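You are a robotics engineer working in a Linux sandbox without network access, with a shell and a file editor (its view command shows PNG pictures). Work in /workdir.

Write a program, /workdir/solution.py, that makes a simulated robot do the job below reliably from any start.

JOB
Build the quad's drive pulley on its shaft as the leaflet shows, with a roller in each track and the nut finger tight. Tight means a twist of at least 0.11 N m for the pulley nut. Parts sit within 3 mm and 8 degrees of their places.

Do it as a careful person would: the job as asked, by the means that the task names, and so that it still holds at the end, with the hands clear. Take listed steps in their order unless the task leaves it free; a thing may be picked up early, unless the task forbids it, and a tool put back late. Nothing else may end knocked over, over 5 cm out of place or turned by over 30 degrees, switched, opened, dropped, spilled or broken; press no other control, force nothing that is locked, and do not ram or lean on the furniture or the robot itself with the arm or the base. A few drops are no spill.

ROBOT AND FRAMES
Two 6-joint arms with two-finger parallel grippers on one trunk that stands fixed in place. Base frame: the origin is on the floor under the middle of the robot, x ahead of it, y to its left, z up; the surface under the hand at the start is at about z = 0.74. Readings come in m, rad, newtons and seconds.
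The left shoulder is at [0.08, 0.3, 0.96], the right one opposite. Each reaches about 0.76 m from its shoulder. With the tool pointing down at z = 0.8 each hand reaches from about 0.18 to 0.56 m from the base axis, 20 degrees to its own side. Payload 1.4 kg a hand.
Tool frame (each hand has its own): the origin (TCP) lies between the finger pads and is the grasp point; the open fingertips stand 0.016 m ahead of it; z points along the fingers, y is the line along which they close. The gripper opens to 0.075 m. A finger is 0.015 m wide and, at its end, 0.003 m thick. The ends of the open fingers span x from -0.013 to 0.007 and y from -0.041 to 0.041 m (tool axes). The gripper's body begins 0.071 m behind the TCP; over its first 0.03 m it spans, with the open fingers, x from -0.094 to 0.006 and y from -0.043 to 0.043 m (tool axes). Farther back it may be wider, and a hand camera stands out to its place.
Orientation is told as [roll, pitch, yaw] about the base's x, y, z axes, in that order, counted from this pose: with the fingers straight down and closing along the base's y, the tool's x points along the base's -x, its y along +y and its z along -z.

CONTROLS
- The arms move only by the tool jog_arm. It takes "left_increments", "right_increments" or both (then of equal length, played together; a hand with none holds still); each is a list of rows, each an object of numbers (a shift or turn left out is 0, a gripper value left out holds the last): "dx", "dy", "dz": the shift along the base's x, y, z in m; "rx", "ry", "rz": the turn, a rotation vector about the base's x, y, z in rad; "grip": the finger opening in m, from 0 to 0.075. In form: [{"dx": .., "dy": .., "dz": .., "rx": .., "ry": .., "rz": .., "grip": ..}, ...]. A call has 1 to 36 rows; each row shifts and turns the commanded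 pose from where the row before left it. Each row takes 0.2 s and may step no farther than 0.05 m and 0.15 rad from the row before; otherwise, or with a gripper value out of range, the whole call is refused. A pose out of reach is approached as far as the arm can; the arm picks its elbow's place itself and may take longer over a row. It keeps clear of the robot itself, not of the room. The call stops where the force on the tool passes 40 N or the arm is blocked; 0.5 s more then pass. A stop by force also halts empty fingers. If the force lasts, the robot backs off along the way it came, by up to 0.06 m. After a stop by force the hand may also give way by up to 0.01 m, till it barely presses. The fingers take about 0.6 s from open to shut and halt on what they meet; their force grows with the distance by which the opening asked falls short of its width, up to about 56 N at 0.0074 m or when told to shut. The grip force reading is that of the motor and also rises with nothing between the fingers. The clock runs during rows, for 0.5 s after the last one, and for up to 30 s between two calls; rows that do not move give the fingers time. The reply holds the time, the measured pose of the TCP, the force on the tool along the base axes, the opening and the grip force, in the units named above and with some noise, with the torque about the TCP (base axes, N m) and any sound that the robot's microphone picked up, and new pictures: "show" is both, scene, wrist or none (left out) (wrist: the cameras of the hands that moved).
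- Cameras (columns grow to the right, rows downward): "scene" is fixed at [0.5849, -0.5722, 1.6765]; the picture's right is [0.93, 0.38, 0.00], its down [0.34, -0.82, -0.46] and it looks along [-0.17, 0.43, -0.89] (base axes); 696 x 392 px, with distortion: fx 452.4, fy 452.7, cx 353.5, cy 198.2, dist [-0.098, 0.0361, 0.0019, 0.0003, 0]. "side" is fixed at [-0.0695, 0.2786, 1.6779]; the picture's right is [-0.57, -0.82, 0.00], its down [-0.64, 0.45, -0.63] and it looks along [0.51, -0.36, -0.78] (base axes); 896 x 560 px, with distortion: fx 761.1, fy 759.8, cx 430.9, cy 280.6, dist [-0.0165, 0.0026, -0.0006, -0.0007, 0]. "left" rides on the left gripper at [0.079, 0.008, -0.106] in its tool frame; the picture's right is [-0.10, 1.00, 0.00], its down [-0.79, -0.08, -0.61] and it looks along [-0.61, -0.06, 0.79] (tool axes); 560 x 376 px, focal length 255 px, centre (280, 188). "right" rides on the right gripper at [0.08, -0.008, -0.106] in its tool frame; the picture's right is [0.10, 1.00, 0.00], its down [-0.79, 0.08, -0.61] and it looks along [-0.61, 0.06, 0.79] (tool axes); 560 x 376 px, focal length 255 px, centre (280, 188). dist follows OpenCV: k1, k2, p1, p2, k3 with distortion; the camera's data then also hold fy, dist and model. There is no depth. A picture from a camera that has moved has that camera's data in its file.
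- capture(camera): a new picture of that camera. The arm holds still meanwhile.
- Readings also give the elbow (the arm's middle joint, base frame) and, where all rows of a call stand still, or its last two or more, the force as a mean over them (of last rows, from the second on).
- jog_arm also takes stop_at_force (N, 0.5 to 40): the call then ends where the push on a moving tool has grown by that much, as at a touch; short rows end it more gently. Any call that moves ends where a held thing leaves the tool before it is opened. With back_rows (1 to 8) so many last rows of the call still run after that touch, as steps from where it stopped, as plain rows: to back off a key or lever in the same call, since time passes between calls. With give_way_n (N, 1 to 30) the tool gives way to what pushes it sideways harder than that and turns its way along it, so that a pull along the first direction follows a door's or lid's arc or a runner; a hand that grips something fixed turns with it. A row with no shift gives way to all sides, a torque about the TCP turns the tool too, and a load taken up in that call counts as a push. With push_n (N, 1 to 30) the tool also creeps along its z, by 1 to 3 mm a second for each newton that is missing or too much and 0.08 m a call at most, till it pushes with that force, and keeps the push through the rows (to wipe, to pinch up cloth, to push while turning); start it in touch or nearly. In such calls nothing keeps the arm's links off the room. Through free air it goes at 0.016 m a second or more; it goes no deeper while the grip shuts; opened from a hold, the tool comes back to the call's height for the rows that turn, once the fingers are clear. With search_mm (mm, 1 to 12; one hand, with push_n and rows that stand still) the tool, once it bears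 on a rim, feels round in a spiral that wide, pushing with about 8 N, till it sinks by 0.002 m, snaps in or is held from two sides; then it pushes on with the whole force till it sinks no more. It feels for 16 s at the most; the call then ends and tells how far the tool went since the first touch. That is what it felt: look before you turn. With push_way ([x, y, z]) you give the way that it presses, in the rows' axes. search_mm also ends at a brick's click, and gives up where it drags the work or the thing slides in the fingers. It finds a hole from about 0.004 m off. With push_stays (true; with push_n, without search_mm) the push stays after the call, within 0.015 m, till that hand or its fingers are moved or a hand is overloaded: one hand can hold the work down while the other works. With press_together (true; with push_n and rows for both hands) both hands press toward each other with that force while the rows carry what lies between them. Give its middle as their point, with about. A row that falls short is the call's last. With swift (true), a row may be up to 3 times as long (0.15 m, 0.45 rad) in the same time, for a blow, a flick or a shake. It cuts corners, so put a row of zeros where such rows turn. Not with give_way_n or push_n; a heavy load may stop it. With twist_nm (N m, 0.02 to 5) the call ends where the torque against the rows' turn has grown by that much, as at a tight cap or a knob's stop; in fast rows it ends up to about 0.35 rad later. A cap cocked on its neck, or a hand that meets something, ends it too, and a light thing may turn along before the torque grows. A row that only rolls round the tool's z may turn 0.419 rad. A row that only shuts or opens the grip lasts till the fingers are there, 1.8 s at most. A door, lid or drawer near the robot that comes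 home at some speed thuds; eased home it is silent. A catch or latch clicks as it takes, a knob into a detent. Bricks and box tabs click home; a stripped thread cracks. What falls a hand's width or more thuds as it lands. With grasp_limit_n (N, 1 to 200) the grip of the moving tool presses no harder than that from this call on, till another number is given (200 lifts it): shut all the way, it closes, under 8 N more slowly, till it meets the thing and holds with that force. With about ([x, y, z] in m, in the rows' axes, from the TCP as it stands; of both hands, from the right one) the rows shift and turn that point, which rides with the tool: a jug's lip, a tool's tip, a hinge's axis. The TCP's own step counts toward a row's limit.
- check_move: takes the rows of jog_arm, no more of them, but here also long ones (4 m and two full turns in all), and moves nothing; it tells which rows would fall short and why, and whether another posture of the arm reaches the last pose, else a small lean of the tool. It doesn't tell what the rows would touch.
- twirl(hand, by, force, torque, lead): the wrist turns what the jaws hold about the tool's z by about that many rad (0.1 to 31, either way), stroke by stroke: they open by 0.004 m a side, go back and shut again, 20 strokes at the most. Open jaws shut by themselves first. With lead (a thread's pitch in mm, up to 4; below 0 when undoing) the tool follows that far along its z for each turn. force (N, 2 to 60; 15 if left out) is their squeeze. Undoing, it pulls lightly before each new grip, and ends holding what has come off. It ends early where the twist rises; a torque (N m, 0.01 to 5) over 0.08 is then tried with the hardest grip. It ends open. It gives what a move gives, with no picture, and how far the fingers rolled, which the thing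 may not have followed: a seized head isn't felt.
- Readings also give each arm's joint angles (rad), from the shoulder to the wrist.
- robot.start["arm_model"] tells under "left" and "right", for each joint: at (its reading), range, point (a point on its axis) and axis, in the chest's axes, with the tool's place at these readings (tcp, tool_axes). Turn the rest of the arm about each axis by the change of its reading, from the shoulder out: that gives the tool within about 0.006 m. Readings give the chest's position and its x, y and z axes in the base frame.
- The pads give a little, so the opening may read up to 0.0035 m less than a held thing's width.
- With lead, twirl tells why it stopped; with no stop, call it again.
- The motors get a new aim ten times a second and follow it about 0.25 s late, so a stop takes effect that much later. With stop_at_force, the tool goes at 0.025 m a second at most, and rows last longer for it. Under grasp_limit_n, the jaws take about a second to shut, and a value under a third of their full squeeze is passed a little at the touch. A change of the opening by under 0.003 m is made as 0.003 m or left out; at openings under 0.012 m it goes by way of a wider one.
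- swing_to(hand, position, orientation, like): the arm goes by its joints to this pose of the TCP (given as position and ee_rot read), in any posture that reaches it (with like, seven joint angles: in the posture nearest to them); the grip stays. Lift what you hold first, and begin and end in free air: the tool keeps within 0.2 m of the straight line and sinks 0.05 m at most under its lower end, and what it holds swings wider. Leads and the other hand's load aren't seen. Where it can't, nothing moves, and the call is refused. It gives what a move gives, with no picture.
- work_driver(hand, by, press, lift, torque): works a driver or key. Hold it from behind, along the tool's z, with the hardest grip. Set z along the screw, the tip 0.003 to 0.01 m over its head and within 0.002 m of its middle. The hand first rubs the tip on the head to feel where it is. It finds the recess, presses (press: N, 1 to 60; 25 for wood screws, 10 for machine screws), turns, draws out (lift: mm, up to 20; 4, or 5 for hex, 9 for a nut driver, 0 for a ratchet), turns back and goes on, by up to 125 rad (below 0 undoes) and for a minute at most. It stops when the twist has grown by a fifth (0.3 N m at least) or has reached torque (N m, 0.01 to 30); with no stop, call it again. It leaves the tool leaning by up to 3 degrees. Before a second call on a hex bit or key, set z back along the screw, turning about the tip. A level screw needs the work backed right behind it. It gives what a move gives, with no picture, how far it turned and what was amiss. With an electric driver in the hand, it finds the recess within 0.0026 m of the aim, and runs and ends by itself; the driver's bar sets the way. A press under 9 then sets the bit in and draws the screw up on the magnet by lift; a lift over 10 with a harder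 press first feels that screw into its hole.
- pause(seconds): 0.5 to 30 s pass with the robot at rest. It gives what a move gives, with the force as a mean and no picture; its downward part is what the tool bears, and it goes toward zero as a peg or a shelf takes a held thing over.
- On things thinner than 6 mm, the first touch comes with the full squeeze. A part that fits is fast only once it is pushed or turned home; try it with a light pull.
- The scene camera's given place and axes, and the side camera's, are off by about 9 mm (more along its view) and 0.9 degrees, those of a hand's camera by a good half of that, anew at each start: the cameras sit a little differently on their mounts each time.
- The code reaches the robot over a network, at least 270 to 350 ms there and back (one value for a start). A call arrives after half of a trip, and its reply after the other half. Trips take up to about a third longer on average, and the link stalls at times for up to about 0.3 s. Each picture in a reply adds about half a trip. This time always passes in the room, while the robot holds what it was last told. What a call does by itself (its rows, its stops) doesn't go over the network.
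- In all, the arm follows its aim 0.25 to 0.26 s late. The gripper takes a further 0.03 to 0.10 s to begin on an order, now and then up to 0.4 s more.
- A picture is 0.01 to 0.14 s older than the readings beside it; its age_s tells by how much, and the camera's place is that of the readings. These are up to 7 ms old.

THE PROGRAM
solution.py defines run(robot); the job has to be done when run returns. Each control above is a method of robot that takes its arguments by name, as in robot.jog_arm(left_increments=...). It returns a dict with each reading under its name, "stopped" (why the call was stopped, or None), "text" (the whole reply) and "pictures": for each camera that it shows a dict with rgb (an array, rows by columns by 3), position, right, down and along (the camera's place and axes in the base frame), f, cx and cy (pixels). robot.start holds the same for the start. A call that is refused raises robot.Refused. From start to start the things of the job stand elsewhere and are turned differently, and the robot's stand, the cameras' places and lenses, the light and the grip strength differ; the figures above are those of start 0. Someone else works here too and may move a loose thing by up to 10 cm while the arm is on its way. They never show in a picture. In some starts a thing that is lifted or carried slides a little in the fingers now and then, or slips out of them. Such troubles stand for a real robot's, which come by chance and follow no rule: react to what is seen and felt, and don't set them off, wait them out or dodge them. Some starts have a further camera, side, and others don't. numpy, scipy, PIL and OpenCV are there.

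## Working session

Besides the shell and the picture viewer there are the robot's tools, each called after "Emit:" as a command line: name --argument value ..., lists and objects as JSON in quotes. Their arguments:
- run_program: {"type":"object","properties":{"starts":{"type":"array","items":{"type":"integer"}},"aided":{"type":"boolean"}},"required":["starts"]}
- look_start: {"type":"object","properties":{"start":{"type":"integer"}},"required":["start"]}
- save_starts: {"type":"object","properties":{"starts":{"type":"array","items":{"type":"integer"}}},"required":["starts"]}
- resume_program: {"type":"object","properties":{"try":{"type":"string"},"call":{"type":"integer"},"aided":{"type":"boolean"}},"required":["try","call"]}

Start 0 reads:
time: 0.0
left_position: [0.306, 0.3012, 1.0178]
left_ee_rot: [0.003, 0.003, 0.0]
left_contact_force: [-0.3, -0.1, 0.2]
left_ft_torque: [-0.02, 0.01, 0.0]
left_finger_gap: 0.0751
left_gripper_force: 0.1
left_joint angles: [-0.003, 0.08, 0.0, 1.593, 1.473, 1.574, -0.003]
left_elbow: [0.1009, 0.3, 1.223]
right_position: [0.2641, -0.3339, 1.0198]
right_ee_rot: [-0.004, 0.002, 0.007]
right_contact_force: [0.0, 0.2, -0.5]
right_ft_torque: [-0.03, -0.01, -0.02]
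right_finger_gap: 0.0751
right_gripper_force: 0.0
right_joint angles: [-0.131, -0.072, 0.0, 1.737, 1.477, 1.574, -0.138]
right_elbow: [0.061, -0.3, 1.223]
chest position: [0.0, 0.0, 0.9599]
chest axes: [[1.0, -0.0002, 0.0], [0.0002, 1.0, 0.0], [0.0, 0.0, 1.0]]
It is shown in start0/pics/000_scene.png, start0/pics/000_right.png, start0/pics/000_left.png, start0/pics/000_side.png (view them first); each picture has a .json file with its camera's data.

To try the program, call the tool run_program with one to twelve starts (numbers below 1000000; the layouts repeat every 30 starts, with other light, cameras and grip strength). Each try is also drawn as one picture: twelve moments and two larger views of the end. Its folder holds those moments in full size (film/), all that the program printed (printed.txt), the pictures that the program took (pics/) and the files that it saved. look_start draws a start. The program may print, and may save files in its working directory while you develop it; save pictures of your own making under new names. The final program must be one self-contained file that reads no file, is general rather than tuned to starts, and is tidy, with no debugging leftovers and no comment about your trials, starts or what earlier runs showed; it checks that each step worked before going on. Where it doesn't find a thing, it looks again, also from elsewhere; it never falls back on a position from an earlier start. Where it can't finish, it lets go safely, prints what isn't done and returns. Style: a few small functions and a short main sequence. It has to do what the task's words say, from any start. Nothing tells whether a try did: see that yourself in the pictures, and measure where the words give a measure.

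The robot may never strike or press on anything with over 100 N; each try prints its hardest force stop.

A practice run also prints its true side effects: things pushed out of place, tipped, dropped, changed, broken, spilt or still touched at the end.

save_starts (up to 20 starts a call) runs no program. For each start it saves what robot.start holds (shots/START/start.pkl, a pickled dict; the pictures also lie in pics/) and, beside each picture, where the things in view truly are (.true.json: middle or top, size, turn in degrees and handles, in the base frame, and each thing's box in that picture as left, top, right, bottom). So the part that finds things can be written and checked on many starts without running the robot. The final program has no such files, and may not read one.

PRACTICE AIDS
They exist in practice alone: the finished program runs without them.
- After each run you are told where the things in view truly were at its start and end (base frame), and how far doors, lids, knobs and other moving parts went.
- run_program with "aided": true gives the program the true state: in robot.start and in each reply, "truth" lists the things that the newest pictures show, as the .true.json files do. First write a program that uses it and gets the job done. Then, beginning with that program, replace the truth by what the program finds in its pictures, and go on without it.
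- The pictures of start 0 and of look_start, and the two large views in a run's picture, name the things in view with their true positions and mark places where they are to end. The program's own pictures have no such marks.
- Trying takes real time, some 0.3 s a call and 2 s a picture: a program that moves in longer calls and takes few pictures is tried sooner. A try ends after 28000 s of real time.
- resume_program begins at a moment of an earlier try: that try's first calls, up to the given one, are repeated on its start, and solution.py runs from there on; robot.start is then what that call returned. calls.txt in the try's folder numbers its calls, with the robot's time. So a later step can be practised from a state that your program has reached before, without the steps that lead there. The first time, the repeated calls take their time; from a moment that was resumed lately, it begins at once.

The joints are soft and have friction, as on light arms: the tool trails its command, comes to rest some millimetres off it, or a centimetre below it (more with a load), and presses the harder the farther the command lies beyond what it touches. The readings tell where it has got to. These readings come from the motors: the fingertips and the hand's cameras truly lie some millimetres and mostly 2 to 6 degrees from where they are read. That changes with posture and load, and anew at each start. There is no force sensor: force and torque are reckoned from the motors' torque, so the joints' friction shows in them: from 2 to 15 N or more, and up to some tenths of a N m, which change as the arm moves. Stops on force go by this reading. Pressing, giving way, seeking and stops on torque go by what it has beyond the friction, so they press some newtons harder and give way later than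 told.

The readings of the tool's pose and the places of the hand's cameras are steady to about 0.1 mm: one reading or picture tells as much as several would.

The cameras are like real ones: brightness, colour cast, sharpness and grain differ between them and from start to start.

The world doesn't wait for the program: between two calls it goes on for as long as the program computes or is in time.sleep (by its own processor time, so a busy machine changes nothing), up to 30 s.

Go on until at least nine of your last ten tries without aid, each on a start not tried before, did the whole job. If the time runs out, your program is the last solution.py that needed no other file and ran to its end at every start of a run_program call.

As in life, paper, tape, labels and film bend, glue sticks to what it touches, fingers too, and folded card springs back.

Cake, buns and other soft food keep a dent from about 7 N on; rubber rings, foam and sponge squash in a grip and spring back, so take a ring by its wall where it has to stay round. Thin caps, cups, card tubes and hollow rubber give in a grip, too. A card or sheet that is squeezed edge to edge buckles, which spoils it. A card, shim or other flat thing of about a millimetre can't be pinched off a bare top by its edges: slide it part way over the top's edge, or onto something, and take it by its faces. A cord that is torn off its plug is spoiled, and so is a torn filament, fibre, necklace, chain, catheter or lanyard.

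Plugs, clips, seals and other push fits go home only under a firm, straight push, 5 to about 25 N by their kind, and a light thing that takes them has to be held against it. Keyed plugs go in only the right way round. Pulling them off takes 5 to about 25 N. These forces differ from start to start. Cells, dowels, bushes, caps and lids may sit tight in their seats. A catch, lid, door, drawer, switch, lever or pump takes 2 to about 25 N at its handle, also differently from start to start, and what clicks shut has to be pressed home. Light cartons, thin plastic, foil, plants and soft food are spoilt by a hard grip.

```bash
cd /workdir; ls -laR . | head -60; for f in start0/pics/*.json; do echo $f; cat $f; echo; done; nproc; python3 -V; python3 -c "import cv2, scipy, numpy; print(cv2.__version__, scipy.__version__, numpy.__version__)"
```

```text
.:
total 16
drwxr-xr-x  4 agent agent 4096 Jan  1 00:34 .
drwxr-xr-x 22 root  root  4096 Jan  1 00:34 ..
drwxr-xr-x  2 agent agent 4096 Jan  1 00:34 pics
drwxr-xr-x  3 agent agent 4096 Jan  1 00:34 start0

./pics:
total 8
drwxr-xr-x 2 agent agent 4096 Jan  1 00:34 .
drwxr-xr-x 4 agent agent 4096 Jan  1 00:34 ..

./start0:
total 12
drwxr-xr-x 3 agent agent 4096 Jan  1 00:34 .
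drwxr-xr-x 4 agent agent 4096 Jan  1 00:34 ..
drwxr-xr-x 2 agent agent 4096 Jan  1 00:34 pics

./start0/pics:
total 1612
drwxr-xr-x 2 agent agent   4096 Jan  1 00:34 .
drwxr-xr-x 3 agent agent   4096 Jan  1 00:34 ..
-rw-r--r-- 1 agent agent    195 Jan  1  1970 000_left.json
-rw-r--r-- 1 agent agent 257650 Jan  1  1970 000_left.png
-rw-r--r-- 1 agent agent    198 Jan  1  1970 000_right.json
-rw-r--r-- 1 agent agent 324568 Jan  1  1970 000_right.png
-rw-r--r-- 1 agent agent    275 Jan  1  1970 000_scene.json
-rw-r--r-- 1 agent agent 387665 Jan  1  1970 000_scene.png
-rw-r--r-- 1 agent agent    277 Jan  1  1970 000_side.json
-rw-r--r-- 1 agent agent 649753 Jan  1  1970 000_side.png
start0/pics/000_left.json
{"position": [0.2271, 0.3087, 1.125], "right": [0.0976, 0.9952, 0.0044], "down": [0.7895, -0.08, 0.6086], "along": [0.606, -0.0559, -0.7935], "f": 255.0, "cx": 280.0, "cy": 188.0, "age_s": 0.038}
start0/pics/000_right.json
{"position": [0.185, -0.342, 1.1267], "right": [-0.1043, 0.9946, -0.0028], "down": [0.7867, 0.0843, 0.6115], "along": [0.6084, 0.0616, -0.7912], "f": 255.0, "cx": 280.0, "cy": 188.0, "age_s": 0.023}
start0/pics/000_scene.json
{"position": [0.5849, -0.5722, 1.6765], "right": [0.9258, 0.3779, 0.0], "down": [0.3353, -0.8213, -0.4617], "along": [-0.1745, 0.4274, -0.8871], "f": 452.4, "cx": 353.5, "cy": 198.2, "fy": 452.7, "dist": [-0.098, 0.0361, 0.0019, 0.0003, 0], "model": "radial", "age_s": 0.043}
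start0/pics/000_side.json
{"position": [-0.0695, 0.2786, 1.6779], "right": [-0.5745, -0.8185, 0.0], "down": [-0.6368, 0.447, -0.6283], "along": [0.5143, -0.361, -0.778], "f": 761.1, "cx": 430.9, "cy": 280.6, "fy": 759.8, "dist": [-0.0165, 0.0026, -0.0006, -0.0007, 0], "model": "radial", "age_s": 0.043}
2
Python 3.13.15
4.12.0 1.16.1 2.3.5
```

View /workdir/start0/pics/000_scene.png

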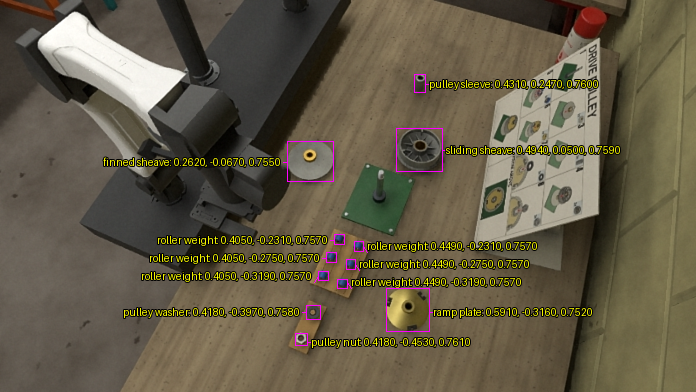

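View /workdir/start0/pics/000_side.png

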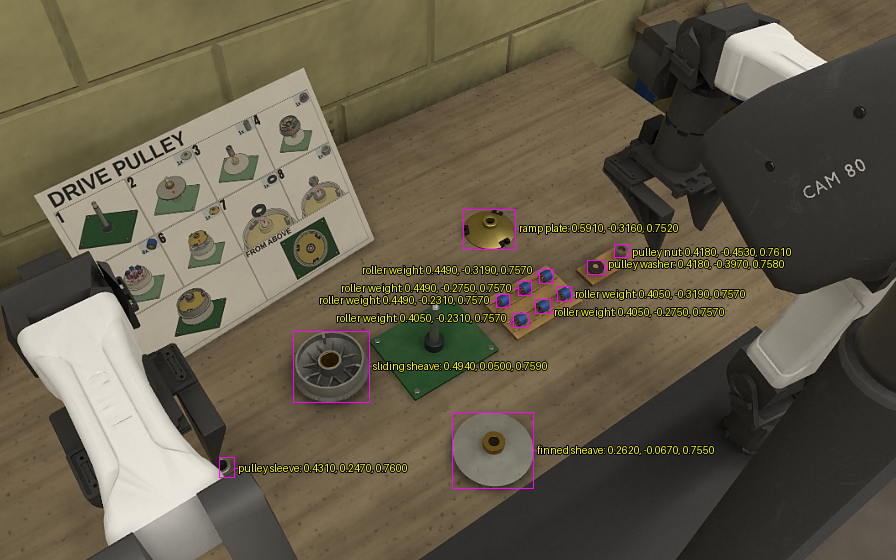

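View /workdir/start0/pics/000_left.png

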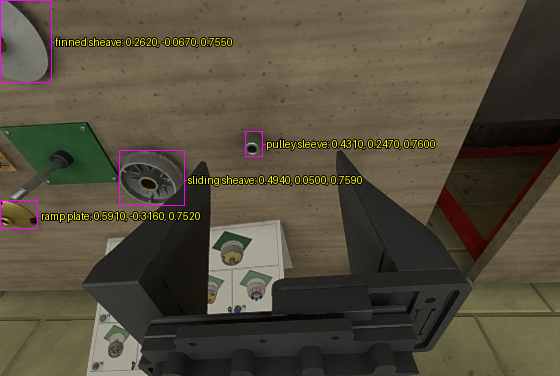

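View /workdir/start0/pics/000_right.png

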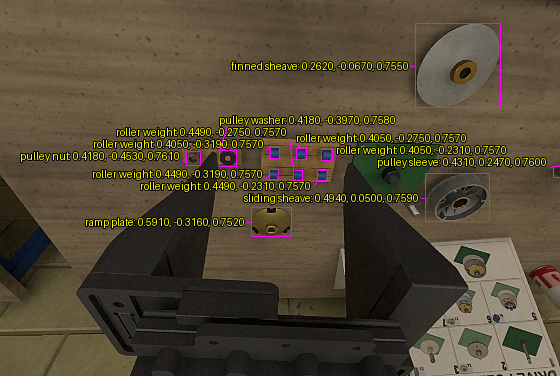

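Emit:
save_starts --starts '[0,1,2,3,4,5,6,7,8,9,10,11,12,13,14,15,16,17,18,19]'

```text
shots/0: start.pkl, pics/000_scene.true.json, pics/000_right.true.json, pics/000_left.true.json, pics/000_side.true.json
shots/1: start.pkl, pics/000_scene.true.json, pics/000_right.true.json, pics/000_left.true.json, pics/000_side.true.json
shots/2: start.pkl, pics/000_scene.true.json, pics/000_right.true.json, pics/000_left.true.json, pics/000_side.true.json
shots/3: start.pkl, pics/000_scene.true.json, pics/000_right.true.json, pics/000_left.true.json, pics/000_side.true.json
shots/4: start.pkl, pics/000_scene.true.json, pics/000_right.true.json, pics/000_left.true.json, pics/000_side.true.json
shots/5: start.pkl, pics/000_scene.true.json, pics/000_right.true.json, pics/000_left.true.json, pics/000_side.true.json
shots/6: start.pkl, pics/000_scene.true.json, pics/000_right.true.json, pics/000_left.true.json, pics/000_side.true.json
shots/7: start.pkl, pics/000_scene.true.json, pics/000_right.true.json, pics/000_left.true.json, pics/000_side.true.json
shots/8: start.pkl, pics/000_scene.true.json, pics/000_right.true.json, pics/000_left.true.json, pics/000_side.true.json
shots/9: start.pkl, pics/000_scene.true.json, pics/000_right.true.json, pics/000_left.true.json, pics/000_side.true.json
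shots/10: start.pkl, pics/000_scene.true.json, pics/000_right.true.json, pics/000_left.true.json, pics/000_side.true.json
shots/11: start.pkl, pics/000_scene.true.json, pics/000_right.true.json, pics/000_left.true.json, pics/000_side.true.json
shots/12: start.pkl, pics/000_scene.true.json, pics/000_right.true.json, pics/000_left.true.json, pics/000_side.true.json
shots/13: start.pkl, pics/000_scene.true.json, pics/000_right.true.json, pics/000_left.true.json, pics/000_side.true.json
shots/14: start.pkl, pics/000_scene.true.json, pics/000_right.true.json, pics/000_left.true.json, pics/000_side.true.json
shots/15: start.pkl, pics/000_scene.true.json, pics/000_right.true.json, pics/000_left.true.json, pics/000_side.true.json
shots/16: start.pkl, pics/000_scene.true.json, pics/000_right.true.json, pics/000_left.true.json, pics/000_side.true.json
shots/17: start.pkl, pics/000_scene.true.json, pics/000_right.true.json, pics/000_left.true.json, pics/000_side.true.json
shots/18: start.pkl, pics/000_scene.true.json, pics/000_right.true.json, pics/000_left.true.json, pics/000_side.true.json
shots/19: start.pkl, pics/000_scene.true.json, pics/000_right.true.json, pics/000_left.true.json, pics/000_side.true.json
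```

```bash
cd /workdir; ls -R shots | head -40; cat shots/0/pics/*scene*.true.json; python3 -c "
import pickle
d=pickle.load(open('shots/0/start.pkl','rb'))
for k,v in d.items():
    if k!='pictures': print(k, ':', v)
"
```

```text
shots:
0
1
10
11
12
13
14
15
16
17
18
19
2
3
4
5
6
7
8
9

shots/0:
pics
start.pkl

shots/0/pics:
000_left.json
000_left.png
000_left.true.json
000_right.json
000_right.png
000_right.true.json
000_scene.json
000_scene.png
000_scene.true.json
000_side.json
000_side.png
000_side.true.json

{"time_s": 0.0, "things": [{"name": "finned sheave", "centre": [0.262, -0.067, 0.755], "size": [0.11, 0.11, 0.03], "yaw": 99.0, "tilt": 0, "foot_top_z": [0.74, 0.77], "box": [287, 141, 333, 181]}, {"name": "pulley sleeve", "centre": [0.431, 0.247, 0.76], "size": [0.024, 0.024, 0.04], "yaw": -31.0, "tilt": 0, "foot_top_z": [0.74, 0.78], "box": [414, 74, 425, 92]}, {"name": "sliding sheave", "centre": [0.494, 0.05, 0.759], "size": [0.11, 0.11, 0.038], "yaw": 72.0, "tilt": 0, "foot_top_z": [0.74, 0.778], "box": [396, 128, 442, 171]}, {"name": "roller weight", "centre": [0.405, -0.231, 0.757], "size": [0.018, 0.018, 0.014], "yaw": 0.0, "tilt": 90, "foot_top_z": [0.747, 0.767], "box": [334, 234, 344, 244]}, {"name": "roller weight", "centre": [0.405, -0.275, 0.757], "size": [0.018, 0.018, 0.014], "yaw": 0.0, "tilt": 90, "foot_top_z": [0.747, 0.767], "box": [326, 252, 336, 262]}, {"name": "roller weight", "centre": [0.405, -0.319, 0.757], "size": [0.018, 0.018, 0.014], "yaw": 0.0, "tilt": 90, "foot_top_z": [0.747, 0.767], "box": [318, 271, 328, 280]}, {"name": "roller weight", "centre": [0.449, -0.231, 0.757], "size": [0.018, 0.018, 0.014], "yaw": 0.0, "tilt": 90, "foot_top_z": [0.747, 0.767], "box": [354, 241, 363, 251]}, {"name": "roller weight", "centre": [0.449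, -0.275, 0.757], "size": [0.018, 0.018, 0.014], "yaw": 0.0, "tilt": 90, "foot_top_z": [0.747, 0.767], "box": [346, 259, 355, 269]}, {"name": "roller weight", "centre": [0.449, -0.319, 0.757], "size": [0.018, 0.018, 0.014], "yaw": 0.0, "tilt": 90, "foot_top_z": [0.747, 0.767], "box": [337, 279, 347, 288]}, {"name": "ramp plate", "centre": [0.591, -0.316, 0.752], "size": [0.088, 0.088, 0.025], "yaw": 152.0, "tilt": 0, "foot_top_z": [0.74, 0.765], "box": [386, 288, 429, 331]}, {"name": "pulley washer", "centre": [0.418, -0.397, 0.758], "size": [0.028, 0.028, 0.004], "yaw": -90.0, "tilt": 0, "foot_top_z": [0.756, 0.76], "box": [306, 305, 320, 319]}, {"name": "pulley nut", "centre": [0.418, -0.453, 0.761], "size": [0.019, 0.022, 0.01], "yaw": -90.0, "tilt": 0, "foot_top_z": [0.756, 0.766], "box": [295, 333, 307, 345]}]}stopped : None
text : time: 0.0
left_position: [0.306, 0.3012, 1.0178]
left_ee_rot: [0.003, 0.003, 0.0]
left_contact_force: [-0.3, -0.1, 0.2]
left_ft_torque: [-0.02, 0.01, 0.0]
left_finger_gap: 0.0751
left_gripper_force: 0.1
left_joint angles: [-0.003, 0.08, 0.0, 1.593, 1.473, 1.574, -0.003]
left_elbow: [0.1009, 0.3, 1.223]
right_position: [0.2641, -0.3339, 1.0198]
right_ee_rot: [-0.004, 0.002, 0.007]
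right_contact_force: [0.0, 0.2, -0.5]
right_ft_torque: [-0.03, -0.01, -0.02]
right_finger_gap: 0.0751
right_gripper_force: 0.0
right_joint angles: [-0.131, -0.072, 0.0, 1.737, 1.477, 1.574, -0.138]
right_elbow: [0.061, -0.3, 1.223]
chest position: [0.0, 0.0, 0.9599]
chest axes: [[1.0, -0.0002, 0.0], [0.0002, 1.0, 0.0], [0.0, 0.0, 1.0]]
time : 0.0
left_position : [0.306, 0.3012, 1.0178]
left_ee_rot : [0.003, 0.003, 0.0]
left_contact_force : [-0.3, -0.1, 0.2]
left_ft_torque : [-0.02, 0.01, 0.0]
left_finger_gap : 0.0751
left_gripper_force : 0.1
left_joint angles : [-0.003, 0.08, 0.0, 1.593, 1.473, 1.574, -0.003]
left_elbow : [0.1009, 0.3, 1.223]
right_position : [0.2641, -0.3339, 1.0198]
right_ee_rot : [-0.004, 0.002, 0.007]
right_contact_force : [0.0, 0.2, -0.5]
right_ft_torque : [-0.03, -0.01, -0.02]
right_finger_gap : 0.0751
right_gripper_force : 0.0
right_joint angles : [-0.131, -0.072, 0.0, 1.737, 1.477, 1.574, -0.138]
right_elbow : [0.061, -0.3, 1.223]
chest position : [0.0, 0.0, 0.9599]
chest axes : [[1.0, -0.0002, 0.0], [0.0002, 1.0, 0.0], [0.0, 0.0, 1.0]]
arm_model : {'left': {'at': [-0.00262, 0.07959, 0.0, 1.59296, 1.47323, 1.57429, -0.00279], 'range': [[-2.58309, 3.01942], [-1.53589, 2.05949], [0.0, 0.0], [0.03491, 3.05433], [-1.53589, 1.53589], [0.03491, 3.10669], [-2.05949, 2.05949]], 'point': [[0.06, 0.3, -0.0409], [0.08, 0.3, 0.0], [0.08, 0.3, 0.0], [0.101, 0.3001, 0.2632], [0.3508, 0.3008, 0.2979], [0.39, 0.3009, 0.2238], [0.3504, 0.3009, 0.1886]], 'axis': [[0.0, 0.0, -1.0], [-0.0027, 1.0, 0.0], [0.0, 0.0, 0.0], [-0.0027, 1.0, 0.0], [-0.0027, 1.0, 0.0], [1.0, 0.0027, -0.0043], [0.0043, -0.0035, 1.0]], 'slides': [False, False, False, False, False, False, False], 'tcp': [0.3058, 0.3014, 0.0578], 'tool_axes': [[-1.0, 0.0002, 0.0043], [0.0002, 1.0, 0.0035], [-0.0043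, 0.0035, -1.0]]}, 'right': {'at': [-0.1316, -0.07138, 0.0, 1.73643, 1.47707, 1.57481, -0.13823], 'range': [[-2.58309, 3.01942], [-1.53589, 2.05949], [0.0, 0.0], [0.03491, 3.05433], [-1.53589, 1.53589], [0.03491, 3.10669], [-2.05949, 2.05949]], 'point': [[0.06, -0.3, -0.0409], [0.0798, -0.3026, 0.0], [0.0798, -0.3026, 0.0], [0.0612, -0.3001, 0.2633], [0.3086, -0.3329, 0.3], [0.3477, -0.3381, 0.226], [0.3085, -0.333, 0.1907]], 'axis': [[0.0, 0.0, 1.0], [0.1313, 0.9913, 0.0], [0.0, 0.0, 0.0], [0.1313, 0.9913, 0.0], [0.1313, 0.9913, 0.0], [-0.9913, 0.1313, 0.0006], [-0.0011, -0.0038, -1.0]], 'slides': [False, False, False, False, False, False, False], 'tcp': [0.2643, -0.3338, 0.0598], 'tool_axes': [[-1.0, -0.0066, 0.0011], [-0.0066, 1.0, -0.0038], [-0.0011, -0.0038, -1.0]]}}
```

Emit:
save_starts --starts '[20,21,22,23,24,25,26,27,28,29,30,31,32,33,34,35,36,37,38,39]'

```text
shots/20: start.pkl, pics/000_scene.true.json, pics/000_right.true.json, pics/000_left.true.json, pics/000_side.true.json
shots/21: start.pkl, pics/000_scene.true.json, pics/000_right.true.json, pics/000_left.true.json, pics/000_side.true.json
shots/22: start.pkl, pics/000_scene.true.json, pics/000_right.true.json, pics/000_left.true.json, pics/000_side.true.json
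shots/23: start.pkl, pics/000_scene.true.json, pics/000_right.true.json, pics/000_left.true.json, pics/000_side.true.json
shots/24: start.pkl, pics/000_scene.true.json, pics/000_right.true.json, pics/000_left.true.json, pics/000_side.true.json
shots/25: start.pkl, pics/000_scene.true.json, pics/000_right.true.json, pics/000_left.true.json, pics/000_side.true.json
shots/26: start.pkl, pics/000_scene.true.json, pics/000_right.true.json, pics/000_left.true.json, pics/000_side.true.json
shots/27: start.pkl, pics/000_scene.true.json, pics/000_right.true.json, pics/000_left.true.json, pics/000_side.true.json
shots/28: start.pkl, pics/000_scene.true.json, pics/000_right.true.json, pics/000_left.true.json, pics/000_side.true.json
shots/29: start.pkl, pics/000_scene.true.json, pics/000_right.true.json, pics/000_left.true.json, pics/000_side.true.json
shots/30: start.pkl, pics/000_scene.true.json, pics/000_right.true.json, pics/000_left.true.json, pics/000_side.true.json
shots/31: start.pkl, pics/000_scene.true.json, pics/000_right.true.json, pics/000_left.true.json, pics/000_side.true.json
shots/32: start.pkl, pics/000_scene.true.json, pics/000_right.true.json, pics/000_left.true.json, pics/000_side.true.json
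shots/33: start.pkl, pics/000_scene.true.json, pics/000_right.true.json, pics/000_left.true.json, pics/000_side.true.json
shots/34: start.pkl, pics/000_scene.true.json, pics/000_right.true.json, pics/000_left.true.json, pics/000_side.true.json
shots/35: start.pkl, pics/000_scene.true.json, pics/000_right.true.json, pics/000_left.true.json, pics/000_side.true.json
shots/36: start.pkl, pics/000_scene.true.json, pics/000_right.true.json, pics/000_left.true.json, pics/000_side.true.json
shots/37: start.pkl, pics/000_scene.true.json, pics/000_right.true.json, pics/000_left.true.json, pics/000_side.true.json
shots/38: start.pkl, pics/000_scene.true.json, pics/000_right.true.json, pics/000_left.true.json, pics/000_side.true.json
shots/39: start.pkl, pics/000_scene.true.json, pics/000_right.true.json, pics/000_left.true.json, pics/000_side.true.json
```

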